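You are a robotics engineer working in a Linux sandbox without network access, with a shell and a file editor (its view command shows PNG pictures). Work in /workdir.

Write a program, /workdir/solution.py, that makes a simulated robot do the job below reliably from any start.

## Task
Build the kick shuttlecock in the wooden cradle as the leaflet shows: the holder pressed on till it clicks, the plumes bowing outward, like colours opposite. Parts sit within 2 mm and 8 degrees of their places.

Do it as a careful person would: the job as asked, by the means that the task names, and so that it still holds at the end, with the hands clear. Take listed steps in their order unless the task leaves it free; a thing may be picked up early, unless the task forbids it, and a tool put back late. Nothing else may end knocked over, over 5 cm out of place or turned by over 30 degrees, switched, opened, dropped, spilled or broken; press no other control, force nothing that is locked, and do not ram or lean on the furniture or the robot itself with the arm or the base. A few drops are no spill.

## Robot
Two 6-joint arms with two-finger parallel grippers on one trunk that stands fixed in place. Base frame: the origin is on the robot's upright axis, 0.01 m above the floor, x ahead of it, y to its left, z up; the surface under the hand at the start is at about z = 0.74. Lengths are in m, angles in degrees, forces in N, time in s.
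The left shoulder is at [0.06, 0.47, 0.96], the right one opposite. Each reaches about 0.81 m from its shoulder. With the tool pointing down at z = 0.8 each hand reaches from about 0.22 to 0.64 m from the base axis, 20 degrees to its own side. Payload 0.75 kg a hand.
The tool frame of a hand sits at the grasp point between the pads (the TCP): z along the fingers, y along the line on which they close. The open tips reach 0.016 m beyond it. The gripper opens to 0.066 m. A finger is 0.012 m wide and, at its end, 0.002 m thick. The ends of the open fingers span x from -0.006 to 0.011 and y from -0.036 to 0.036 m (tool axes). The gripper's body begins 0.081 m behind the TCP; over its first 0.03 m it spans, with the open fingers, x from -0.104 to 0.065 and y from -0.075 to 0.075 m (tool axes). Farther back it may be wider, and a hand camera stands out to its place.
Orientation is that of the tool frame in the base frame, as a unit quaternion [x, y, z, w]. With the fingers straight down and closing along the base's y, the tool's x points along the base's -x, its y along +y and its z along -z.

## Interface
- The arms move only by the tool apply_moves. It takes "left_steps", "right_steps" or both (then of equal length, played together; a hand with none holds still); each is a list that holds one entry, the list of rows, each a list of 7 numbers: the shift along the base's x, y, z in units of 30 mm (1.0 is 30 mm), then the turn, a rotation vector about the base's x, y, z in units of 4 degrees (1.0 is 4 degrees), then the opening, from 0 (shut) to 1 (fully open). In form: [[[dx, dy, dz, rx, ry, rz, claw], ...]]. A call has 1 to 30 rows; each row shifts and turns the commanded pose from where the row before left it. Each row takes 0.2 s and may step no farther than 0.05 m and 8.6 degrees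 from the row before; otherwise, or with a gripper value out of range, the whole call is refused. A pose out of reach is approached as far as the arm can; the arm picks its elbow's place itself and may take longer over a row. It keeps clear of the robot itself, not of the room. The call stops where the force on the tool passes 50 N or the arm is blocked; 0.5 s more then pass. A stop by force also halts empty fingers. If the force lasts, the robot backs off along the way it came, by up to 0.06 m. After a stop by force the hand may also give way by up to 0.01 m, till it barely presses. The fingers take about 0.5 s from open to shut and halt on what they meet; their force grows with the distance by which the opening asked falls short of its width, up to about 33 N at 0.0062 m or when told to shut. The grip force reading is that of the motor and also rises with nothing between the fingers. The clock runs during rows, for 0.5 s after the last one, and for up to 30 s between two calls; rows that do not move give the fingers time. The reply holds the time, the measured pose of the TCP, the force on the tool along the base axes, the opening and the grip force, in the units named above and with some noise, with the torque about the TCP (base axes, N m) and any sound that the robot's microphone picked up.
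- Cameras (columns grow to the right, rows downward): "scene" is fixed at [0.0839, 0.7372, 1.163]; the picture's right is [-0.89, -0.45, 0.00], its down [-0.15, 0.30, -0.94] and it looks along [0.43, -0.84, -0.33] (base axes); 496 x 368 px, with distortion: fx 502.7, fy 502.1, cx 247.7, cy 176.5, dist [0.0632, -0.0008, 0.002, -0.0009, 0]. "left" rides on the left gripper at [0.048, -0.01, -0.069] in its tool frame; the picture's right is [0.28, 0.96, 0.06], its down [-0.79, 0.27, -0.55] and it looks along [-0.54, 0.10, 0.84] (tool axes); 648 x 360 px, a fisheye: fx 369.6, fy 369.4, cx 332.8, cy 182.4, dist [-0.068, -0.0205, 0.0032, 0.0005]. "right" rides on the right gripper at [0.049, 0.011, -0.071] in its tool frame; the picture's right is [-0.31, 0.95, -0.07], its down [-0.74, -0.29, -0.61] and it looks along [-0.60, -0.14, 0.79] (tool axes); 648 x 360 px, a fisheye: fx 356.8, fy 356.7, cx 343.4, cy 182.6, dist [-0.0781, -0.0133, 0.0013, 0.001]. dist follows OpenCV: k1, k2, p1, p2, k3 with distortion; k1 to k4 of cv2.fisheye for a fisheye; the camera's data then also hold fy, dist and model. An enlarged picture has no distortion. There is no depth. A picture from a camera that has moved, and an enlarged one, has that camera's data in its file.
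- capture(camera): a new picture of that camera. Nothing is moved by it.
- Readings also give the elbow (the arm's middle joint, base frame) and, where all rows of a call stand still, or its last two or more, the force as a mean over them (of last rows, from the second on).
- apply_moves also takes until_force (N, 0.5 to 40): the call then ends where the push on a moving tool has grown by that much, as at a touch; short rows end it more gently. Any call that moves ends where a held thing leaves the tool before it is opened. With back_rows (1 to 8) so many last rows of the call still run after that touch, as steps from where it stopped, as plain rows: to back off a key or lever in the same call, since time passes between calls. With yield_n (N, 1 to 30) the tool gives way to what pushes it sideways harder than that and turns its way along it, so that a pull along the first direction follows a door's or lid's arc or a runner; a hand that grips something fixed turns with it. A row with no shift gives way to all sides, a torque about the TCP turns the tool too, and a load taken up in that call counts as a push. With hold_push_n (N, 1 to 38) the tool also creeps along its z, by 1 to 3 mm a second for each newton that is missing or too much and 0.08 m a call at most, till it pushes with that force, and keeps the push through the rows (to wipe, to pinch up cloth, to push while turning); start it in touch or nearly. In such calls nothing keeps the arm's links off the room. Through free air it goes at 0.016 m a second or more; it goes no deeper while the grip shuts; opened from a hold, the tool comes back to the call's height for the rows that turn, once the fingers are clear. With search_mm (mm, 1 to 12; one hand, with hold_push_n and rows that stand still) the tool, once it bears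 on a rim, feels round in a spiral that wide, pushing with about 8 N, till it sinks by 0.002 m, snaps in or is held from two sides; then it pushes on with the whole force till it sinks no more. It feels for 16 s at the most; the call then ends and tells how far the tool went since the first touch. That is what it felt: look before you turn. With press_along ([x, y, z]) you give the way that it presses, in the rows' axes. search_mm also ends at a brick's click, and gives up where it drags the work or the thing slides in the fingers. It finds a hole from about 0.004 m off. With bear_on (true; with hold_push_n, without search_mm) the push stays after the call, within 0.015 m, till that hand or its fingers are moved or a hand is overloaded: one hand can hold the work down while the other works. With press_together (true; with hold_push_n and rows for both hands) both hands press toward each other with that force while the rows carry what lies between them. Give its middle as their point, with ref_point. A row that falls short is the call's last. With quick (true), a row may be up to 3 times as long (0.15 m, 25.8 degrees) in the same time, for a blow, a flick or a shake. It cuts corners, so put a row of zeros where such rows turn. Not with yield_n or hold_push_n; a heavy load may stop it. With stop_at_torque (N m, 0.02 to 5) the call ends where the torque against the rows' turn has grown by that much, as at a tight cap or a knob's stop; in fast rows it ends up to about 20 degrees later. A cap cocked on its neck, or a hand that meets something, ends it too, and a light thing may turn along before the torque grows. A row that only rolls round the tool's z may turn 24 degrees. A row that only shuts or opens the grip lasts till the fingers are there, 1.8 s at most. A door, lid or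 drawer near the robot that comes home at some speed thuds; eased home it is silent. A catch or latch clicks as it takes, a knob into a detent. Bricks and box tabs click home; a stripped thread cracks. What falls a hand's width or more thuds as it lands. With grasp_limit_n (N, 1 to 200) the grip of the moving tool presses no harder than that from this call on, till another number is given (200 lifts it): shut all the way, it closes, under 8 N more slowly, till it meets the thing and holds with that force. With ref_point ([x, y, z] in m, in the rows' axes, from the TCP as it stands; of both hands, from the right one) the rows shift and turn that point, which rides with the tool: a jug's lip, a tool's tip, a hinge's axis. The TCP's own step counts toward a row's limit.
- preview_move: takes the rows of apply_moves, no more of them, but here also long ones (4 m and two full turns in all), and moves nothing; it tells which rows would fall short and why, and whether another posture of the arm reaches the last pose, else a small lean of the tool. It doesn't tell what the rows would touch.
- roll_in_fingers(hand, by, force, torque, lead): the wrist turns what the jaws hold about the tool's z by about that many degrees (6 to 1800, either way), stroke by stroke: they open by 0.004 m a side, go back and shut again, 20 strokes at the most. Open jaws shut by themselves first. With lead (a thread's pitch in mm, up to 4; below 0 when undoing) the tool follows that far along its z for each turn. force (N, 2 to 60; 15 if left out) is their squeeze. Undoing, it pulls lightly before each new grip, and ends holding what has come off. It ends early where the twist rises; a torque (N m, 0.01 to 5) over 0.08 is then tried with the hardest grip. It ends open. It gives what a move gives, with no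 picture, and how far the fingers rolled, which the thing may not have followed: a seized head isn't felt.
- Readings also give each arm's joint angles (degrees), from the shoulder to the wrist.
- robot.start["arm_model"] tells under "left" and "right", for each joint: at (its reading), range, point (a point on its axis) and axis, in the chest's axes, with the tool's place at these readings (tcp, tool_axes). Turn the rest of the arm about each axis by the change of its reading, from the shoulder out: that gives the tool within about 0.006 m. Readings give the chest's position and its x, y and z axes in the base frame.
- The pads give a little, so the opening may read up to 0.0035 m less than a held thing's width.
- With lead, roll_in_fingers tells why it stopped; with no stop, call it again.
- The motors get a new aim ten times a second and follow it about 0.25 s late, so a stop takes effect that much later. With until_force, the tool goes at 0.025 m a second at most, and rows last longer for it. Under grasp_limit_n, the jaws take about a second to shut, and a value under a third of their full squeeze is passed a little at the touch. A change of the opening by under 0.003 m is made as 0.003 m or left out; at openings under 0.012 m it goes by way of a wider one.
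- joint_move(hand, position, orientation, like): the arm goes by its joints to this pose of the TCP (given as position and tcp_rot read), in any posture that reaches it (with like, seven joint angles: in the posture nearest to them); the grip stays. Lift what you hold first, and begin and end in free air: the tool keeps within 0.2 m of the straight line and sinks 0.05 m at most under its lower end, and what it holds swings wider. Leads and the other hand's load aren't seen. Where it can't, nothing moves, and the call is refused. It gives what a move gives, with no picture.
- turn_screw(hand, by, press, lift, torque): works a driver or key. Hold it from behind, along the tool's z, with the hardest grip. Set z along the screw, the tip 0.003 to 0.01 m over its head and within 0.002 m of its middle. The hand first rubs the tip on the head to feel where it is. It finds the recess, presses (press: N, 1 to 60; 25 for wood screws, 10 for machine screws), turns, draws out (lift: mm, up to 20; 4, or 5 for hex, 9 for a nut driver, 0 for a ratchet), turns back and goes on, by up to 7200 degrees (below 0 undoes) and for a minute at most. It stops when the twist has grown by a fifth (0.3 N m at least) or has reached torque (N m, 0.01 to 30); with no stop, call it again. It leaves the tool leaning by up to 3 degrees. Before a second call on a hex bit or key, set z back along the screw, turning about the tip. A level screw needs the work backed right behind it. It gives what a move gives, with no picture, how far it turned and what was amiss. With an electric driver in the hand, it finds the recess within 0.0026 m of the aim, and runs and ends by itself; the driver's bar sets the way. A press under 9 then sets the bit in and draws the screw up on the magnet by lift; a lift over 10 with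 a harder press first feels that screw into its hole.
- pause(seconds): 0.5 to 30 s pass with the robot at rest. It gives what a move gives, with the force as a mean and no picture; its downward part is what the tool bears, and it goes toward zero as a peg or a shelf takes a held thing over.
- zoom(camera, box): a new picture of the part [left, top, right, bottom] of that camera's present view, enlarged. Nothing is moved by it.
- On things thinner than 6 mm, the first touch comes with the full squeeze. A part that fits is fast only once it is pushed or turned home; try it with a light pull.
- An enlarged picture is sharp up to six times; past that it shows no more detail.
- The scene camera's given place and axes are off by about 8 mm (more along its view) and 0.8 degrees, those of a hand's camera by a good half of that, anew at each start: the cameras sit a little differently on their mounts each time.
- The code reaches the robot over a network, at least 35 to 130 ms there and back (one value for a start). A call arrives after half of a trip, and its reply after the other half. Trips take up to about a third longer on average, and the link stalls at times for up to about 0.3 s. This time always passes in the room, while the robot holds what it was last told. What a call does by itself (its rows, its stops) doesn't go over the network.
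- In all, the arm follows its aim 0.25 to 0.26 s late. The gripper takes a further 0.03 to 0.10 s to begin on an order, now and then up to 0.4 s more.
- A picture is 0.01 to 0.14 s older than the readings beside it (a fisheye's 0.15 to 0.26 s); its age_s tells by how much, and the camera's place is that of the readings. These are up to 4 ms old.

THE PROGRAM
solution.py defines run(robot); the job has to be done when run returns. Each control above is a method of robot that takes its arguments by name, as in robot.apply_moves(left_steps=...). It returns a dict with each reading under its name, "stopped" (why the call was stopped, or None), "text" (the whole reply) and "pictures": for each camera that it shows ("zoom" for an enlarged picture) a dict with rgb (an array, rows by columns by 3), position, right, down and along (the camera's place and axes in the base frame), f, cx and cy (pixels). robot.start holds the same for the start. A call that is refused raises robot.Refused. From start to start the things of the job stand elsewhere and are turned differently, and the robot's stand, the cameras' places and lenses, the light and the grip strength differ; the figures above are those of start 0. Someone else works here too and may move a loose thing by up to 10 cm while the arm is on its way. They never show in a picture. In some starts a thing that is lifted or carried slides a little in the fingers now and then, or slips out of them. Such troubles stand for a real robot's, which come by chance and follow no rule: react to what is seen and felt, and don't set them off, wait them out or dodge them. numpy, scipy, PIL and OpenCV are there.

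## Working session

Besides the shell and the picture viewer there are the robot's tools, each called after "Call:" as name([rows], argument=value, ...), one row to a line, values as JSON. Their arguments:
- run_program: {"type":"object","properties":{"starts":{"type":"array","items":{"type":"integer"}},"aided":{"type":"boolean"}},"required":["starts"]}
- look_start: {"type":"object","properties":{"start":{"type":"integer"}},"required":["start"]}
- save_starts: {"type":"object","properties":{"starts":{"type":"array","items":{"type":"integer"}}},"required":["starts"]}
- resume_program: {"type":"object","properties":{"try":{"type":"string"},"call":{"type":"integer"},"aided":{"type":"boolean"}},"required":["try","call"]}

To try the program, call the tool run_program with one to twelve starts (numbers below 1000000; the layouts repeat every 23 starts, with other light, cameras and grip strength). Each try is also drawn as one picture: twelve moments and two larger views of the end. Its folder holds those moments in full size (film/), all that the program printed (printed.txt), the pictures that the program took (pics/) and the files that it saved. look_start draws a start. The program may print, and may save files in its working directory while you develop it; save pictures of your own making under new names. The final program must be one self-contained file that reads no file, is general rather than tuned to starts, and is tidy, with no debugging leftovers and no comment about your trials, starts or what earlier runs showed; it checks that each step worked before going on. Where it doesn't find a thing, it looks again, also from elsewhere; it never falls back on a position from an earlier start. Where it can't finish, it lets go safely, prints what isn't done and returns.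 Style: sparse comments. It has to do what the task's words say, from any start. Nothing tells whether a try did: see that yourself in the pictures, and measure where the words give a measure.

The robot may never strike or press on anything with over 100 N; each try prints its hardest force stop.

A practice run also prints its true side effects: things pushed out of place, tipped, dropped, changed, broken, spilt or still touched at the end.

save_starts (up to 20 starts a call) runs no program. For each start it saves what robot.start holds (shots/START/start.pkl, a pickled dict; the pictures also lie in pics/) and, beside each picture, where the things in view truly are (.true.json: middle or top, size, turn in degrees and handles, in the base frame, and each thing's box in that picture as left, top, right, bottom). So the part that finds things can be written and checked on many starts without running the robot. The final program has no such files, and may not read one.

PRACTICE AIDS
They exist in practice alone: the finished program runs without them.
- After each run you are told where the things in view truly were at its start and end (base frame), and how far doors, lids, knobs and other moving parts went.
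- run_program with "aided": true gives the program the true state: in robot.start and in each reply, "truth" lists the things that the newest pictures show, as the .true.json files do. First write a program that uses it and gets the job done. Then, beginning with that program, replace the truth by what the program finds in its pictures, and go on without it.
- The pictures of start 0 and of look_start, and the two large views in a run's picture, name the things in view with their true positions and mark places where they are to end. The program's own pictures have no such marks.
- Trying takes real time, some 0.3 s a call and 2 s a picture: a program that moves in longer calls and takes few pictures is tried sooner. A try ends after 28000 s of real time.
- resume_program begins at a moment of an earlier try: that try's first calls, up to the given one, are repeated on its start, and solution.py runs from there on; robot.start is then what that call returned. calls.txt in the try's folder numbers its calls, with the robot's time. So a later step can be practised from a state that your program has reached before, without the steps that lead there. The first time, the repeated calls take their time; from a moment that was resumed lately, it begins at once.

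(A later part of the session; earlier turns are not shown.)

```bash
cd /workdir && cat src/a_*.py src/b_*.py
```

```text
from collections import Counter
from functools import cached_property, lru_cache

import cv2
import numpy as np
from scipy import ndimage, sparse
from scipy.sparse.linalg import spsolve
from scipy.spatial import ConvexHull, cKDTree
from scipy.spatial.distance import cdist
from scipy.spatial.transform import Rotation

SIDES = ('left', 'right')
UP = np.array([0.0, 0.0, 1.0])
DEG = np.pi / 180
MM = 0.001


class Trouble(Exception):
    """A step that did not work."""


# ---------------------------------------------------------------- geometry

def norm(v):
    return np.linalg.norm(v, axis=-1)


def unit(v):
    v = np.asarray(v, float)
    return v / np.maximum(norm(v), 1e-12)[..., None]


def dot(a, b):
    return np.sum(a * b, axis=-1)


def rot(v):
    v = np.array(v, float)
    return Rotation.from_rotvec(v.reshape(-1, 3)).as_matrix().reshape(v.shape + (3,))


def rotvec(R):
    return Rotation.from_matrix(np.array(R).reshape(-1, 3, 3)).as_rotvec().reshape(R.shape[:-1])


def pose(R=np.eye(3), p=(0, 0, 0)):
    R, p = np.asarray(R, float), np.asarray(p, float)
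    T = np.zeros(np.broadcast_shapes(R.shape[:-2], p.shape[:-1]) + (4, 4))
    T[..., :3, :3], T[..., :3, 3], T[..., 3, 3] = R, p, 1
    return T


def turn(axis, angle):
    return pose(rot(np.multiply.outer(angle, np.eye(3)['xyz'.index(axis)])))


def inv(T):
    return np.linalg.inv(T)


def apply(T, points):
    points = np.asarray(points, float)
    moved = points @ np.swapaxes(T[..., :3, :3], -1, -2)
    return moved + (T[..., :3, 3] if points.ndim == 1 else T[..., None, :3, 3])


def shifted(T, by):
    return pose(T[..., :3, :3], T[..., :3, 3] + by)


def nudged(T, step):
    """T shifted by step[:3] and turned about its own origin by step[3:]."""
    return pose(rot(step[..., 3:]) @ T[..., :3, :3], T[..., :3, 3] + step[..., :3])


def between(A, B):
    """The step for which nudged(A, step) is B."""
    R = B[..., :3, :3] @ np.swapaxes(A[..., :3, :3], -1, -2)
    return np.concatenate([B[..., :3, 3] - A[..., :3, 3], rotvec(R)], axis=-1)


def grid(*axes):
    return [a.ravel() for a in np.meshgrid(*axes, indexing='ij')]


def thinned(points, cell):
    """The highest of the points in each cell."""
    points = points[np.argsort(-points[:, 2])]
    return points[np.unique(np.floor(points / cell) @ [1e8, 1e4, 1], return_index=True)[1]]


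def angle_about(axis, a, b):
    return np.arctan2(dot(np.cross(a, b), axis), dot(a, b) - dot(a, axis) * dot(b, axis))


def wrap(angle, period=2 * np.pi):
    return (angle + period / 2) % period - period / 2


class Chain:
    """Kinematics of one arm: a waist, two pitch joints and a spherical wrist."""
    USED = [0, 1, 3, 4, 5, 6]

    def __init__(self, start, side, zero_error=np.zeros(6), base_error=np.zeros(6)):
        model = start['arm_model'][side]
        chest = pose(np.transpose(start['chest axes']), start['chest position'])
        base = pose(p=model['point'][0])
        chest = chest @ nudged(base, base_error) @ inv(base)
        self.q0 = np.radians(model['at'])[self.USED] - zero_error
        self.range = np.radians(model['range'])[self.USED]
        self.points = apply(chest, np.array(model['point'])[self.USED])
        self.axes = unit(np.array(model['axis'])[self.USED] @ chest[:3, :3].T)
        tool = chest @ pose(np.transpose(model['tool_axes']), model['tcp'])
        self.tool = pose(rot(rotvec(tool[:3, :3])), tool[:3, 3])
        self.shoulder = self.points[1]

    def frames(self, q):
        R = rot((q - self.q0)[..., None] * self.axes)
        steps = pose(R, self.points - (R @ self.points[:, :, None])[..., 0])
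        out = [steps[..., 0, :, :]]
        for i in range(1, 6):
            out.append(out[-1] @ steps[..., i, :, :])
        return out

    def fk(self, q):
        return self.frames(q)[-1] @ self.tool

    def links(self, q):
        """Shoulder, elbow and wrist."""
        frames = self.frames(q)
        return np.stack([apply(frames[i], self.points[i]) for i in (1, 2, 4)], axis=-2)

    def jacobian(self, q):
        frames = self.frames(q)
        tcp = apply(frames[-1], self.tool[:3, 3])
        axes = np.array([F[:3, :3] @ a for F, a in zip(frames, self.axes)])
        points = np.array([apply(F, p) for F, p in zip(frames, self.points)])
        return np.vstack([np.cross(axes, tcp - points).T, axes.T])

    def ik(self, T, flip=1):
        """Closed form, elbow up; flip is the sign of the wrist's bend. NaN when out of reach."""
        a, P = self.axes, self.points
        move = T @ inv(self.tool)
        reach = apply(move, P[4]) - P[1]
        upper, fore, span = norm(P[2] - P[1]), norm(P[4] - P[2]), norm(reach)
        d = np.zeros(reach.shape[:-1] + (6,))
        bend = (span ** 2 - upper ** 2 - fore ** 2) / (2 * upper * fore)
        d[..., 0] = angle_about(a[0], P[4] - P[1], reach)
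        d[..., 2] = np.arccos(np.clip(bend, -1, 1)) - angle_about(a[2], P[2] - P[1], P[4] - P[2])

        def joint(i):
            return rot(d[..., i, None] * a[i])

        def back(R, v):
            return np.einsum('...ji,...j->...i', R, v)

        d[..., 1] = angle_about(a[1], P[2] - P[1] + joint(2) @ (P[4] - P[2]), back(joint(0), reach))
        rest = np.swapaxes(joint(0) @ joint(1) @ joint(2), -1, -2) @ move[..., :3, :3]
        forward = a[3] * np.sign(a[3] @ (P[4] - P[2]))
        along = rest @ self.tool[:3, 2]
        d[..., 4] = flip * np.arccos(np.clip(along @ forward, -1, 1)) - angle_about(a[4], forward, self.tool[:3, 2])
        d[..., 3] = angle_about(a[3], joint(4) @ self.tool[:3, 2], along)
        d[..., 5] = angle_about(a[5], self.tool[:3, 0], back(joint(3) @ joint(4), rest @ self.tool[:3, 0]))
        return np.where((np.abs(bend) < 1)[..., None], wrap(self.q0 + d), np.nan)

    def refine(self, T, q):
        for _ in range(4):
            J = self.jacobian(q)
            q = q + np.linalg.solve(J.T @ J + 1e-5 * np.eye(6), J.T @ between(self.fk(q), T))
        return q


# ---------------------------------------------------------------- arms and their cameras

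OPEN = 0.066
MOVE_NOISE = np.repeat([0.33 * MM, 0.15 * DEG], 3)
STIFFNESS = np.array([200, 235, 290, 43, 56, 10])
# Bend of each joint for each metre that the upper arm and forearm reach out, and for a level hand.
SAG = np.array([(0, 0, 0), (2.5, 2.1, 0.31), (0, 1.45, 0.1), (0, 0, 0.55), (0, 0, 0.42), (0, 0, 0)]) * DEG


class View:
    """An undistorted picture; T is the camera's pose (x right, y down, z along the view)."""

    def __init__(self, picture, arm, q):
        self.rgb, self.f = picture['rgb'], picture['f']
        self.centre = np.array([picture['cx'], picture['cy']])
        self.size = np.array(self.rgb.shape[1::-1])
        self.shift = np.zeros(3)
        self.number = new_picture()  # dev
        self.side = arm.side
        self.joints = {arm.side: q, arm.other.side: arm.other.q}
        self.gaps = {a.side: a.gap for a in (arm, arm.other)}
        self.locate(arm)

    def locate(self, arm):
        self.tools = {a.side: a.chain.fk(self.joints[a.side]) for a in (arm, arm.other)}
        self.T, self.white = self.tools[arm.side] @ arm.mount, arm.white

    @cached_property
    def image(self):
        return cv2.GaussianBlur(np.float32(self.rgb / self.white), (0, 0), 0.6)

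    @cached_property
    def clear(self):
        """1 where the picture shows the room, 0 where a hand is in the way."""
        uv = np.transpose(grid(*(np.arange(3.5, n, 8) for n in self.size)))
        hidden = self.behind_hands(self.T[:3, 3] + self.ray(uv)).reshape(len(np.arange(3.5, self.size[0], 8)), -1).T
        return cv2.resize(cv2.erode(np.float32(~hidden), None), tuple(self.size))

    def project(self, points):
        local = (np.asarray(points) - self.T[:3, 3] - self.shift) @ self.T[:3, :3]
        return self.f * local[..., :2] / np.maximum(local[..., 2:], 1e-4) + self.centre

    def ray(self, uv):
        xy = (np.asarray(uv) - self.centre) / self.f
        return unit(np.concatenate([xy, np.ones_like(xy[..., :1])], axis=-1)) @ self.T[:3, :3].T

    def behind_hands(self, points):
        hidden = np.zeros(len(points), bool)
        for side, T in self.tools.items():
            crossed = hand_shape(self.gaps[side]).crossed(apply(inv(T), points), apply(inv(T), self.T[:3, 3]), 0.6 * MM)
            hidden |= crossed[:, :FINGER_PIECES if side == self.side else None].any(1)
        return hidden


class Arm:
    """One arm: its calibration, its last readings and the pose it was last told."""

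    def __init__(self, robot, side):
        self.robot, self.side, self.other = robot, side, None
        self.nominal = Chain(robot.start, side)
        self.lens = robot.start['pictures'][side]
        self.given_mount = inv(self.nominal.tool) @ self.picture_pose(self.lens)
        self.correct(np.zeros(18))
        self.white = np.full(3, 210.0)
        self.opening, self.heard, self.failures = OPEN, '', []
        self.read(robot.start)
        self.anchor(0)
        self.adrift = np.zeros(6, bool)

    def correct(self, error):
        """Sets the errors of the joints' zeros, of the arm's base and of the camera's mount."""
        self.error = error
        self.chain = Chain(self.robot.start, self.side, error[:6], error[6:12])
        self.mount = nudged(self.given_mount, error[12:])

    @staticmethod
    def picture_pose(picture):
        axes = np.transpose([picture['right'], picture['down'], picture['along']])
        return pose(rot(rotvec(axes)), picture['position'])

    def read(self, reply):
        T = pose(Rotation.from_quat(reply[self.side + '_tcp_rot']).as_matrix(), reply[self.side + '_position'])
        q = np.radians(reply[self.side + '_joint angles'])[Chain.USED]
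        weight = np.repeat([20.0, 1.0], 3)
        J = self.nominal.jacobian(q) * weight[:, None]
        self.q = q + np.linalg.solve(J.T @ J + np.eye(6), J.T @ (weight * between(self.nominal.fk(q), T)))
        self.gap = reply[self.side + '_finger_gap']
        self.wrench = np.r_[reply[self.side + '_contact_force'], reply[self.side + '_torque']]

    @property
    def T(self):
        return self.chain.fk(self.q)

    def sag(self, q):
        """How far the arm's own weight bends each joint."""
        shoulder, elbow, wrist = self.nominal.links(q)
        levers = SAG @ [elbow - shoulder, wrist - elbow, self.nominal.fk(q)[:3, 2]]
        return dot(np.cross(UP, levers), self.nominal.jacobian(q)[3:].T)

    def slack(self, q):
        """Half of each joint's dead band, which grows with its load."""
        out = norm((self.nominal.links(q)[2] - self.nominal.shoulder)[:2])
        return np.array([0.28, 0.25 + 1.7 * out ** 2, 0.42, 0.12, 0.09, 0.26]) * DEG

    @property
    def aim(self):
        return self.nominal.refine(self.command, self.q)

    @property
    def lead(self):
        """How far each joint's aim is ahead of it."""
        return self.aim + self.sag(self.q) - self.q

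    def anchor(self, lead):
        """Works out the commanded pose, which the robot does not tell."""
        self.command = self.nominal.fk(self.q - self.sag(self.q) + lead)
        self.forget_bands()

    def forget_bands(self):
        slack = self.slack(self.q)
        self.band = np.outer([-1, 1], slack)
        self.doubt = np.kron(np.ones((2, 2)), np.eye(6) * (0.1 * DEG) ** 2) + np.kron(2 * np.eye(2) - 1, np.diag(slack / 5) ** 2)

    def play(self, poses, **options):
        """Sends the commanded pose through these poses, one row each."""
        before, aim, command = self.q, self.aim, self.command
        for first in range(0, len(poses), 30):
            rows = []
            for T in poses[first:first + 30]:
                step = between(self.command, T)
                step = np.r_[step[:3].round(4), (step[3:] / DEG).round(1) * DEG]
                self.command = nudged(self.command, step)
                rows.append(np.r_[step[:3] / 0.03, step[3:] / (4 * DEG), self.opening / OPEN].tolist())
            reply = self.robot.apply_moves(**{self.side + '_steps': [rows]}, **options)
            self.read(reply)
            self.heard += str(reply.get('heard') or '')
            note(reply, self)  # dev
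            if reply['stopped']:
                self.anchor(-self.wrench @ self.nominal.jacobian(self.q) / STIFFNESS * [0.5, 1, 1, 0, 0, 0])
                self.adrift[:] = True
                raise Trouble(f'the {self.side} arm was stopped: {reply["stopped"]}')
        record(self, before, aim, len(poses))  # dev
        self.learn_bands(self.q - before, self.aim - aim, norm(between(command, self.command)[3:]) > 0.05 * DEG)
        return reply

    def learn_bands(self, moved, told, turned):
        """Kalman step: a joint that has just moved rests at the edge of its dead band."""
        if np.abs(moved).max() > 25 * DEG:
            self.forget_bands()
        noise = inv(self.nominal.jacobian(self.q)) * MOVE_NOISE
        drift = turned * 2 * noise[:, 3:] @ noise[:, 3:].T + np.eye(6) * (0.01 * DEG + 0.005 * norm(moved)) ** 2
        self.doubt = self.doubt + np.kron(np.ones((2, 2)), drift)
        lead, way = self.lead, np.sign(moved) * (np.abs(moved) > 0.09 * DEG) * (moved * told > 0)
        side, joint = np.nonzero([(way < 0) | (way == 0) & (lead < self.band[0]), (way > 0) | (way == 0) & (lead > self.band[1])])
        k = 6 * side + joint
        spread = self.doubt[np.ix_(k, k)] + noise[joint, :3] @ noise[joint, :3].T + np.eye(len(k)) * (0.04 * DEG) ** 2
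        gain = self.doubt[:, k] @ inv(spread)
        self.band = self.band + (gain @ (lead[joint] - self.band[side, joint])).reshape(2, 6)
        self.doubt = self.doubt - gain @ self.doubt[k]

    def follow(self, path, pace=1.0):
        """Goes through these joint positions; pace is the share of the longest row."""
        aims = [self.aim]
        for last, q in zip([self.q, *path], path):
            aims.append(q - self.sag(q) + np.clip((q - last) / DEG, -1, 1) * self.slack(q))
        fine = self.nominal.fk(np.concatenate([np.linspace(a, b, 200) for a, b in zip(aims, aims[1:])]))
        steps = between(fine[:-1], fine[1:])
        length = np.r_[0, np.cumsum(np.maximum(norm(steps[:, :3]) / 0.04, norm(steps[:, 3:]) / (6.5 * DEG)))]
        marks = np.linspace(0, length[-1], int(length[-1] / pace) + 2)[1:-1]
        self.play(list(fine[np.searchsorted(length, marks)]) + [fine[-1]] * 3)
        known = self.adrift & (np.abs(q - last) > 3 * DEG)
        if known.any():
            self.anchor(np.where(known, np.sign(q - last) * self.slack(q), self.lead))
            self.adrift &= ~known

    def glide(self, goal, row=4 * MM, **options):
        """A straight move in which each joint is told to lead by its dead band."""
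        step = between(self.T, goal)
        count = int(max(norm(step[:3]) / row, norm(step[3:]) / (2 * DEG))) + 1
        path = [self.chain.refine(nudged(self.T, step * min(k / count, 1)), self.q) for k in range(count + 2)]
        need = path[-1] - self.q
        lead = np.select([need < -0.1 * DEG, need > 0.1 * DEG], self.band, self.lead)
        return self.play([self.nominal.fk(q - self.sag(q) + lead) for q in path], **options)

    def creep(self, point, miss, within):
        """A small move of a point of the tool: the pure shift with the least expected error."""
        rng = np.random.default_rng(0)
        J = self.chain.jacobian(self.q)
        effect = J[:3] - skew(self.T[:3, :3] @ point) @ J[3:]
        told = inv(self.nominal.jacobian(self.aim))[:, :3]
        luck = rng.multivariate_normal(np.zeros(12), self.doubt, 16, check_valid='ignore').reshape(-1, 2, 6)
        luck += rng.normal(0, MOVE_NOISE[:3], (16, 1, 3)) @ told.T
        room = self.band - self.lead + np.r_[luck, -luck]
        best = np.zeros((1, 3))
        for spread in np.geomspace(norm(miss) + 4 * MM, 0.15 * MM, 5):
            shifts = np.r_[best, np.resize(best, (600, 3)) + rng.normal(0, spread, (600, 3))].round(4)
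            shifts = shifts[norm(shifts) > 0.6 * MM]
            change = (shifts @ told.T)[:, None]
            cost = np.mean(norm(((change - np.clip(change, room[:, 0], room[:, 1])) @ effect.T - miss) / within) ** 2, axis=1)
            best = shifts[np.argsort(cost)[:20]]
        self.play([shifted(self.command, best[0])] * 2)

    def settle(self, goal, point, within, tries=8):
        """Brings a point of the tool to where the goal pose has it; within is the tolerance on each axis."""
        for _ in range(tries):
            miss = apply(goal, point) - apply(self.T, point)
            if norm(miss) > 9 * MM or norm(between(self.T, goal)[3:]) > 2.5 * DEG:
                self.glide(goal)
            elif norm(miss / within) > 1:
                self.creep(point, miss, within)
            else:
                break
        return apply(goal, point) - apply(self.T, point)

    def grip(self, opening, force=200):
        if abs(opening - self.opening) > MM or not opening:
            self.opening = opening
            self.play([self.command] * 3, grasp_limit_n=force)

    def press(self, point, force):
        """Pushes down at a point of the tool by winding up the soft joints."""
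        J = self.chain.jacobian(self.q)
        bend = (J[:3] - skew(self.T[:3, :3] @ point) @ J[3:]).T @ (-force * UP) / STIFFNESS
        poses = list(self.nominal.fk(np.linspace(self.aim, self.aim + bend, int(force / 2) + 2)))
        bands = self.band, self.doubt
        self.play(poses + poses[-1:] * 2)
        log('  pressed', force, self.wrench[:3], self.T[:3, 3] / MM)  # dev
        self.play(poses[:0:-2] + poses[:1] * 2)
        self.band, self.doubt = bands

    def zoom(self, direction, half_angle):
        """Enlarged picture round a direction given in the camera's axes."""
        lens = self.lens
        theta = np.arccos(unit(direction)[2])
        radius = theta * (1 + np.polyval(np.r_[lens['dist'][::-1], 0], theta ** 2))
        middle = unit(direction[:2]) * radius * lens['f'] + [lens['cx'], lens['cy']]
        size = lens['rgb'].shape[1::-1]
        half = max(half_angle * lens['f'], 30)
        middle = np.clip(middle, 0, size)
        box = np.r_[np.clip(middle - half, 0, size), np.clip(middle + half, 0, size)]
        picture = self.robot.zoom(camera=self.side, box=[int(round(x)) for x in box])['pictures']['zoom']
        return View(picture, self, self.nominal.refine(self.picture_pose(picture) @ inv(self.given_mount), self.q))

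    def look(self, point, radius):
        local = apply(inv(self.T @ self.mount), point)
        return self.zoom(local, np.arctan(radius / norm(local)))


# ---------------------------------------------------------------- self-calibration

def skew(v):
    return np.cross(np.eye(3), v[..., None, :])


def nearest_point(origins, rays):
    across = np.eye(3) - rays[:, :, None] * rays[:, None, :]
    return np.linalg.solve(across.sum(0) + 1e-9 * np.eye(3), np.einsum('nij,nj->i', across, origins))


def feature_tracks(views):
    """Lists of (view number, pixel) that show one and the same point of the room."""
    sift, matcher = cv2.SIFT_create(1500, contrastThreshold=0.02), cv2.BFMatcher()
    greys = [cv2.cvtColor(v.rgb, cv2.COLOR_RGB2GRAY) for v in views]
    features = []
    for view, grey in zip(views, greys):
        brightest = np.percentile([g for v, g in zip(views, greys) if v.side == view.side], 80, axis=0)
        room = cv2.erode(np.uint8(brightest > 0.55 * np.median(brightest)), np.ones((15, 15)))
        keys, codes = sift.detectAndCompute(grey, room)
        keep = [i for i, k in enumerate(keys) if k.size < 12]
        codes = codes[keep]
        features.append((np.array([keys[i].pt for i in keep]) - 0.25, np.sqrt(codes / codes.sum(1, keepdims=True))))
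    parent = {}

    def root(node):
        while parent.setdefault(node, node) != node:
            node = parent[node]
        return node

    for i, (uv_i, codes_i) in enumerate(features):
        for j, (uv_j, codes_j) in enumerate(features[:i]):
            pairs = np.array([(a.queryIdx, a.trainIdx) for a, b in matcher.knnMatch(codes_i, codes_j, k=2)
                              if a.distance < 0.75 * b.distance])
            if len(pairs) < 16:
                continue
            a = (uv_i[pairs[:, 0]] - views[i].centre) / views[i].f
            b = (uv_j[pairs[:, 1]] - views[j].centre) / views[j].f
            _, good = cv2.findEssentialMat(a, b, np.eye(3), cv2.RANSAC, 0.999, 1 / views[i].f)
            if good is not None and good.sum() >= 14:
                for m, n in pairs[good.ravel() > 0]:
                    parent[root((i, m))] = root((j, n))
    tracks = {}
    for node in list(parent):
        tracks.setdefault(root(node), []).append((node[0], features[node[0]][0][node[1]]))
    return [t for t in tracks.values() if len({i for i, _ in t}) == len(t) >= 3]


def camera_poses(arms, views):
    """Where the arms' models put the views, and how that changes with the arms' errors."""
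    model, slope = np.zeros((len(views), 4, 4)), np.zeros((len(views), 6, 2, 18))
    for k, arm in enumerate(arms):
        own = [i for i, v in enumerate(views) if v.side == arm.side]
        q, error = np.array([views[i].joints[arm.side] for i in own]), arm.error
        model[own] = arm.chain.fk(q) @ arm.mount
        for j, step in enumerate(1e-6 * np.eye(18)):
            arm.correct(error + step)
            slope[own, :, k, j] = between(model[own], arm.chain.fk(q) @ arm.mount) / 1e-6
        arm.correct(error)
    return model, slope.reshape(-1, 36)


def calibrate(arms, views):
    """Bundle adjustment for the arms' errors; gives the points of the room that it used."""
    points, seen = [], []
    for track in feature_tracks(views):
        origins = np.array([views[i].T[:3, 3] for i, _ in track])
        rays = np.array([views[i].ray(uv) for i, uv in track])
        point = nearest_point(origins, rays)
        if dot(unit(point - origins), rays).min() > np.cos(0.12) and 0.1 < norm(point - origins).min() < 1.2:
            seen += [(i, len(points), *((uv - views[i].centre) / views[i].f)) for i, uv in track]
            points.append(point)
    if len(points) < 60:
        raise Trouble('too few features in the pictures to calibrate the arms')
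    points, seen = np.array(points), np.array(seen)
    cam, pt, xy = seen[:, 0].astype(int), seen[:, 1].astype(int), seen[:, 2:]
    gain = np.array([v.f for v in views])[cam] / 0.3
    poses, n = np.array([v.T for v in views]), len(views)
    tie = np.tile(np.repeat([1 / (0.35 * MM), 1 / (0.045 * DEG)], 3), n)
    prior = np.tile(1 / np.repeat([0.8 * DEG, 2.5 * DEG, 3 * MM, 0.25 * DEG, 4 * MM, 0.4 * DEG], 3), 2)
    for step in range(30):
        R, offset = poses[cam, :3, :3], points[pt] - poses[cam, :3, 3]
        local = np.einsum('nji,nj->ni', R, offset)
        miss = (local[:, :2] / local[:, 2:] - xy) * gain[:, None]
        weight = 1 / np.hypot(1, norm(miss) / max(1.5, 60 * 0.75 ** step))
        P = np.concatenate([np.tile(np.eye(2), (len(cam), 1, 1)), -(local[:, :2] / local[:, 2:])[..., None]], axis=2)
        P = P @ np.swapaxes(R, 1, 2) * (gain * weight / local[:, 2])[:, None, None]
        columns = np.c_[36 + 6 * cam[:, None] + np.arange(6), 36 + 6 * n + 3 * pt[:, None] + np.arange(3)]
        J = sparse.csr_matrix((np.concatenate([-P, P @ skew(offset), P], axis=2).ravel(),
                               (np.repeat(np.arange(2 * len(cam)), 9), np.repeat(columns, 2, axis=0).ravel())))
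        model, slope = camera_poses(arms, views)
        K = np.diag(np.r_[prior, tie])
        K[36:, :36] = -tie[:, None] * slope
        off = np.r_[prior * np.ravel([arm.error for arm in arms]), tie * between(model, poses).ravel()]
        H = J.T @ J + sparse.block_diag([K.T @ K, sparse.identity(points.size) * 10])
        change = -spsolve(H.tocsc(), J.T @ (miss * weight[:, None]).ravel() + np.r_[K.T @ off, np.zeros(points.size)])
        for arm, part in zip(arms, change[:36].reshape(2, 18)):
            arm.correct(arm.error + part)
        poses = nudged(poses, change[36:36 + 6 * n].reshape(n, 6))
        points = points + change[36 + 6 * n:].reshape(-1, 3)
    for arm in arms:
        own = [v for v in views if v.side == arm.side]
        pixels = np.concatenate([cv2.blur(v.rgb, (4, 4))[::4, ::4].reshape(-1, 3) for v in own]).astype(float)
        paleness = pixels[:, :2].mean(1) + pixels.min(1)
        arm.white = np.median(pixels[paleness >= np.percentile(paleness, 96)], axis=0)
        for view in own:
            view.locate(arm)
        log(arm.side, arm.error / np.repeat([DEG, DEG, MM, DEG, MM, DEG], 3), arm.white)  # dev
    log('calib', len(points), np.median(norm(miss)), off[36:].reshape(-1, 6).std(0))  # dev
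    for view, T in zip(views, poses):
        view.T = T
    if np.median(norm(miss)) > 2:
        for arm in arms:
            arm.correct(np.zeros(18))
        raise Trouble('the calibration of the arms does not fit the pictures')
    return points[np.bincount(pt, norm(miss) < 2) >= 3]
```

```bash
cd /workdir && cat src/c_*.py src/d_*.py
```

```text
# ---------------------------------------------------------------- shapes (sizes in mm)

class Shape:
    """Convex pieces, each (colour, corners), and the rims of holes, each (colour, corners, face's z)."""

    def __init__(self, pieces, holes=(), spacing=1.0, round=False):
        edges, planes, self.round = [], [], round
        for number, (colour, corners) in enumerate(pieces):
            hull = ConvexHull(corners)
            planes.append(hull.equations[np.unique(hull.equations.round(4), axis=0, return_index=True)[1]])
            for face, k in zip(*np.nonzero(hull.neighbors > np.arange(hull.nsimplex)[:, None])):
                n, m = hull.equations[[face, hull.neighbors[face, k]], :3]
                if n @ m < 0.9999:
                    edges.append((*hull.points[np.delete(hull.simplices[face], k)], n, m, n + m, colour, number))
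        for colour, rim, z in holes:
            for a, b in zip(rim, np.roll(rim, 1, axis=0)):
                edges.append((a, b, z * UP, z * UP, rim.mean(0) - (a + b) / 2, colour, -1))
        a, b, n, m, out, colour, owner = map(np.array, zip(*edges))
        count = np.ceil(norm(b - a) / spacing).astype(int)
        i = np.repeat(np.arange(len(a)), count)
        share = np.concatenate([(np.arange(c) + 0.5) / c for c in count])
        self.points = (a[i] + share[:, None] * (b - a)[i]) * MM
        self.steps = ((b - a) / count[:, None])[i] * MM
        self.normals, self.out, self.colour, self.owner = np.array([n[i], m[i]]), unit(out[i]), colour[i], owner[i]
        self.planes = np.concatenate(planes) * [1, 1, 1, MM]
        self.paint = np.array([colour for colour, _ in pieces])
        self.first = np.cumsum([0] + [len(p) for p in planes[:-1]])
        self.middle = (self.points.min(0) + self.points.max(0)) / 2
        self.radius = norm(self.points - self.middle).max()
        self.pieces, self.spacing = [corners * MM for _, corners in pieces], spacing * MM

    @cached_property
    def skin(self):
        """Points all over the surface."""
        cell = self.spacing + MM
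        inner = np.transpose(grid(*map(np.arange, self.points.max(0), self.points.min(0), [-cell] * 3)))
        inner = inner[np.abs(self.gaps(inner).min(1) + cell / 2) < 0.51 * cell]
        return np.r_[thinned(self.points, cell), inner]

    def heights(self, points):
        return points @ self.planes[:, :3].T + self.planes[:, 3]

    def gaps(self, points):
        """For each point and piece, about how far outside it lies."""
        return np.maximum.reduceat(self.heights(points), self.first, axis=-1)

    def crossed(self, points, eye, grow):
        """For each point and piece, whether the line to the eye runs through the piece."""
        start = self.heights(points) - grow
        rise = self.heights(eye) - grow - start
        at = -start / np.where(np.abs(rise) < 1e-12, 1e-12, rise)
        enter = np.maximum.reduceat(np.where(rise <= -1e-12, at, 0), self.first, axis=-1)
        leave = np.minimum.reduceat(np.where(rise <= -1e-12, 1, at), self.first, axis=-1)
        return np.maximum(enter, 0) < np.minimum(leave, 1)


def circle(r, z, x=0, y=0, sides=40):
    angle = (np.arange(sides) + 0.5) * 2 * np.pi / sides
    return np.c_[x + r * np.cos(angle), y + r * np.sin(angle), np.full(sides, z)]


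def square(width, z, x=0, y=0):
    return circle(width / np.sqrt(2), z, x, y, 4)


def lathe(*profile):
    return np.concatenate([circle(r, z) for r, z in profile])


def box(xs, ys, zs):
    return np.transpose(grid(xs, ys, zs)).astype(float)


def spine(z):
    """How far the plume bows out along its x at this height."""
    return np.interp(z, [20, 30, 40, 50, 58, 70, 85, 100, 114.6, 126.2], [0, 0.25, 1.2, 2.7, 4.4, 8.5, 14.6, 22.4, 31.8, 43])


def plume_shape(colour):
    shaft = [circle(1.78 - 0.0135 * z, z, spine(z), 0, 12) for z in (20, 30, 40, 50, 58, 70, 85)]
    vane = [[(spine(z) + x, y, z) for x, y in ((-0.3, 0), (0.3, 0), (0, -half), (0, half))]
            for z, half in ((57.5, 1.8), (70, 7.6), (85, 13), (100, 13), (114.6, 12.5), (126.2, 6.8))]
    return Shape([('white', np.r_[square(2.4, 0), square(4.2, 2), square(4.2, 20)])]
                 + [('white', np.r_[a, b]) for a, b in zip(shaft, shaft[1:])]
                 + [(colour, np.r_[a, b]) for a, b in zip(vane, vane[1:])])


def disc_shape(colour, radius, height):
    return Shape([(colour, lathe((radius, 0), (radius, height)))],
                 [(colour, circle(4, height), 1), (colour, circle(4, 0), -1)], round=True)


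@lru_cache(64)
def hand_shape(gap, stroke=0):
    """A hand in its tool frame; with a stroke, all the room that its fingers take as they shut by so much."""
    levels = [(15.2, (-1.5, 8.6), (-0.15, 1.35)), (-27.5, (-17.6, 17), (4.35, 21.5)),
              (-42, (-24, 29), (5.8, 25)), (-52, (-27, 27), (6.8, 26)), (-79, (-19, 19), (7, 26))]
    levels = [box(xs, np.array([gap - stroke, gap]) / MM / 2 + ys, [z]) for z, xs, ys in levels]
    fingers = [np.r_[a, b] * [1, side, 1] for side in (1, -1) for a, b in zip(levels, levels[1:])]
    body = [box((-25, 25), (-76, 76), (-101, -77)), box((-42, 32), (-32, 32), (-200, -101)),
            box((20, 65), (-26, 26), (-93, -74)),
            np.r_[box([-42], (-22, 22), (-134, -86)), box([-104], (-22, 22), (-136, -96)), box([-118], (-22, 22), [-123])]]
    return Shape([('black', corners) for corners in fingers + body], spacing=6)


FINGER_PIECES = 8
PINCH = np.array([3.5, 0, 12]) * MM
PIN_TOP = 25.5
SOCKETS = turn('z', np.arange(4) * np.pi / 2) @ pose(p=(5.85, 0, 25.9))
FOOT = Shape([('black', lathe((19, 0), (19, 8), (18, 9))), ('black', lathe((3.5, 9), (3.5, 24.5), (2.5, PIN_TOP)))], round=True)
HOLDER = Shape([('blue', lathe((11.94, 0), (11.94, 25.9)))],
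               [('blue', apply(T, square(4.9, 0)), 1) for T in SOCKETS] + [('blue', circle(3.8, 0), -1)])
CRADLE = Shape([('wood', np.r_[square(89.3, 0), square(89.3, 11), square(87.3, 12)]), ('steel', lathe((25.8, 12), (25.8, 15)))]
               + [('steel', np.r_[circle(6, 12, x, y, 16), circle(4.5, 15.4, x, y, 16)]) for x, y, _ in square(71.4, 0)],
               [('steel', circle(19.55, 15), 1)])


# ---------------------------------------------------------------- fitting shapes to pictures

# So many neighbouring points of an outline share their error.
ALIKE = 8
# Ranges of hue, saturation and value, with the leaflet's paper as white.
COLOURS = {
    'pink': ((320, 352), (0.38, 2), (0.3, 9)),
    'green': ((92, 146), (0.3, 2), (0.2, 9)),
    'red': ((351, 369), (0.55, 2), (0.3, 9)),
    'yellow': ((44, 58), (0.57, 2), (0.45, 9)),
    'blue': ((214, 246), (0.42, 2), (0.12, 9)),
    'black': (None, (-1, 0.3), (-1, 0.36)),
    'white': (None, (-1, 0.17), (0.5, 9)),
    'steel': (None, (-1, 0.19), (0.45, 9)),
    'wood': ((28, 46), (0.28, 0.7), (0.2, 9)),
}


def likeness(colour, rgb, shade=0.0):
    """How well pixels go with a colour; shade is what they count where they are too dark for it."""
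    h, s, v = np.moveaxis(cv2.cvtColor(np.float32(rgb), cv2.COLOR_RGB2HSV), -1, 0)
    hue, saturation, value = COLOURS[colour]

    def within(x, limits, soft):
        return np.clip(1 + np.minimum(x - limits[0], limits[1] - x) / soft, 0, 1)

    like = within(s, saturation, 0.13) * np.maximum(within(v, value, 0.1), shade * within(2.5 * v, value, 0.15))
    if hue:
        middle = (hue[0] + hue[1]) / 2
        like *= within(middle + wrap(h - middle, 360), hue, 4 + (hue[1] - hue[0]) / 5)
    return like


class Body:
    """A shape at a pose T, given in the base frame or, while it is held, in that hand's tool frame."""
    squash = match = seen = 0.0

    def __init__(self, shape, T=None, scale=1.0, hand=None):
        self.shape, self.T, self.scale, self.hand = shape, T, scale, hand

    @property
    def pivot(self):
        return apply(inv(self.T), PINCH) if self.hand else self.shape.middle * self.scale

    def belied(self, least):
        """Whether the last fit speaks against this pose, which it cannot if it saw little of the body."""
        return self.match < least * self.seen / (self.seen + 30)

    def pose_in(self, view):
        return view.tools[self.hand] @ self.T if self.hand else self.T

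    def local(self, view, points):
        return apply(inv(self.pose_in(view)), points) / self.scale

    def shows(self, colour, point):
        gaps = self.shape.gaps(apply(inv(self.T), point) / self.scale)
        return np.any((gaps < 4 * MM) & (self.shape.paint == colour))


class Outline:
    """The edges of a body that one view shows, with the picture's likeliest edges near each."""

    def __init__(self, body, view, others, reach):
        self.body, self.view, self.squash = body, view, body.squash if body.hand else 0
        shape, T, eye = body.shape, body.pose_in(view), view.T[:3, 3]
        own_eye = body.local(view, eye)
        facing = dot(shape.normals, unit(own_eye - shape.points))
        rim = (facing[0] * facing[1] < 0) | ((shape.owner < 0) & (facing[0] > 0.15))
        crease = (facing.min(0) > 0.1) & (dot(*shape.normals) < 0.5)
        i = np.flatnonzero(rim | crease)
        world = apply(T, body.scale * shape.points[i])
        uv = view.project(world)
        seen = np.all((uv > 4) & (uv < view.size - 5), axis=1)
        i, world = i[seen], world[seen]
        lifted = shape.points[i] + (shape.owner[i] < 0)[:, None] * shape.normals[0, i] * 0.1 * MM
        hidden = shape.crossed(lifted, own_eye, 0.03 * MM) & (shape.owner[i, None] != np.arange(len(shape.first)))
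        hidden = hidden.any(1) | view.behind_hands(world)
        for other in others:
            if other is not body:
                hidden |= other.shape.crossed(other.local(view, world), other.local(view, eye), -0.1 * MM).any(1)
        self.i, world = i[~hidden], world[~hidden]
        self.rim = rim[self.i]
        if not len(world):
            return
        self.uv = view.project(world)
        along = view.project(world + shape.steps[self.i] @ T[:3, :3].T) - self.uv
        outward = view.project(world + MM * shape.out[self.i] @ T[:3, :3].T) - self.uv
        self.normal = unit(along[:, ::-1] * [1, -1])
        self.normal *= np.where(dot(self.normal, outward) < 0, -1, 1)[:, None]
        breadth = np.clip(3 * facing[:, self.i].max(0) + 5 * (1 + dot(*shape.normals[:, self.i])), 0, 1)
        self.weight = np.minimum(norm(along) / 4, 1) * np.where(self.rim, 1, 0.5) * breadth ** 2
        self.distance = norm(world - eye).mean()
        self.zoom = view.f / self.distance
        self.find_edges(max((reach + self.squash) * self.zoom, 3))

    def find_edges(self, span):
        step = max(span / 20, 1)
        n = int(span / step) + 4
        line = np.float32(self.uv[:, None] + (step * np.arange(-n, n + 1))[:, None] * self.normal[:, None])
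        rgb = cv2.remap(self.view.image, line, None, cv2.INTER_LINEAR, borderMode=cv2.BORDER_REPLICATE)
        colours, like = self.body.shape.colour[self.i], np.zeros(rgb.shape[:2])
        for colour in set(colours):
            like[colours == colour] = likeness(colour, rgb[colours == colour], 0.5)

        def at(array, shift):
            return array[:, 3 + shift:2 * n - 2 + shift]

        before, here, after = (norm(at(rgb, k + 1) - at(rgb, k - 1)) for k in (-1, 0, 1))
        contrast = norm(at(rgb, 2) - at(rgb, -2)) / (0.1 + norm(at(rgb, 0)))
        inside, outside = np.maximum(at(like, -1), at(like, -2)), np.minimum(at(like, 2), at(like, 3))
        score = inside * (1 - 0.6 * outside) * np.clip((contrast - 0.03) / 0.2, 0, 1)
        score *= (here >= before) & (here > after)
        place = step * (np.arange(3 - n, n - 2) + (after - before) / np.maximum(2 * (2 * here - before - after), 1e-6))
        best = np.argsort(-score, axis=1)[:, :4]
        self.score = np.take_along_axis(score, best, 1)
        self.place = np.take_along_axis(place, best, 1) * (self.score > 0)

    def variance(self, width):
        return ((width + self.squash) * self.zoom) ** 2 + 0.8 ** 2

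    def pull(self, width):
        """Per edge point: where it is, how far off the picture's edge lies in pixels, and the trust in that."""
        world = apply(self.body.pose_in(self.view), self.body.scale * self.body.shape.points[self.i])
        miss = self.place - dot(self.view.project(world) - self.uv, self.normal)[:, None]
        trust = self.score * np.exp(-0.5 * miss ** 2 / self.variance(width))
        total = trust.sum(1)
        return world, dot(trust, miss) / (total + 1e-9), total / (total + 0.1) * self.weight


def fit(doubts, views, reach, others=(), wobble=0.4 * MM):
    """Moves bodies onto their edges in the views and notes how much of each is seen, and what share of that matches.

    doubts gives for each body the spread of its shift, its turn about its pivot and its scale; each view may be off by wobble.
    """
    bodies = list(doubts)
    first, pivots = [(b.T, b.scale) for b in bodies], {b: pose(p=b.pivot) for b in bodies}
    for view in views:
        view.shift = np.zeros(3)
    n, spread = 7 * len(bodies), np.r_[np.ravel([doubts[b] for b in bodies]), np.repeat(wobble * np.ones(len(views)), 3)]
    while True:
        outlines = [Outline(b, v, {*bodies, *others}, reach) for b in bodies for v in views]
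        outlines = [o for o in outlines if len(o.i) > 3]
        for width in reach * np.geomspace(0.6, 0.15, 7):
            off = [np.r_[between(T @ pivots[b], b.T @ pivots[b]), b.scale - scale] for b, (T, scale) in zip(bodies, first)]
            H, g = np.diag(spread ** -2), -np.concatenate(off + [v.shift for v in views]) / spread ** 2
            for o in outlines:
                world, miss, trust = o.pull(width)
                T, camera = o.body.pose_in(o.view), o.view.T
                local = apply(inv(camera), world)
                slope = np.c_[o.normal, -dot(o.normal, local[:, :2]) / local[:, 2]] * o.view.f / local[:, 2:]
                carrier = T[:3, :3] @ o.body.T[:3, :3].T
                slope, lever = slope @ camera[:3, :3].T @ carrier, (world - T[:3, 3]) @ carrier
                turning = np.cross(lever - o.body.T[:3, :3] @ pivots[o.body][:3, 3], slope)
                J = np.c_[slope, turning, dot(slope, lever) / o.body.scale, -slope @ carrier.T]
                k = np.r_[7 * bodies.index(o.body) + np.arange(7), n + 3 * views.index(o.view) + np.arange(3)]
                trust = trust / o.variance(width) / ALIKE
                H[np.ix_(k, k)] += J.T @ (J * trust[:, None])
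                g[k] += J.T @ (trust * miss)
            change = np.linalg.solve(H, g)
            for body, step in zip(bodies, change[:n].reshape(-1, 7)):
                body.T, body.scale = nudged(body.T @ pivots[body], step[:6]) @ inv(pivots[body]), body.scale + step[6]
            for view, step in zip(views, change[n:].reshape(-1, 3)):
                view.shift = view.shift + step
        if reach < 0.9 * MM:
            break
        reach = max(reach / 2, 0.8 * MM)
    fit.outlines, fit.cov = outlines, inv(H)  # dev
    for body, (T, _) in zip(bodies, first):
        if body.shape.round:
            body.T = body.T @ turn('z', between(inv(T) @ body.T, pose())[5])
        body.match, body.seen = match([o for o in outlines if o.body is body])


def match(outlines):
    """The matching share of some outlines, as a geometric mean over their colours, and their length."""
    if not outlines:
        return 0.0, 0.0
    colour = np.concatenate([o.body.shape.colour[o.i] for o in outlines])
    trust = np.concatenate([o.pull(0.2 * MM)[2] * o.rim for o in outlines])
    weight = np.concatenate([o.weight * o.rim for o in outlines])
    good, length = np.transpose([(trust[colour == c].sum(), weight[colour == c].sum()) for c in set(colour)])
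    return float(np.exp(np.average(np.log((good + 1) / (length + 5)), weights=np.clip(length, 1, 60)))), float(length.sum())
```

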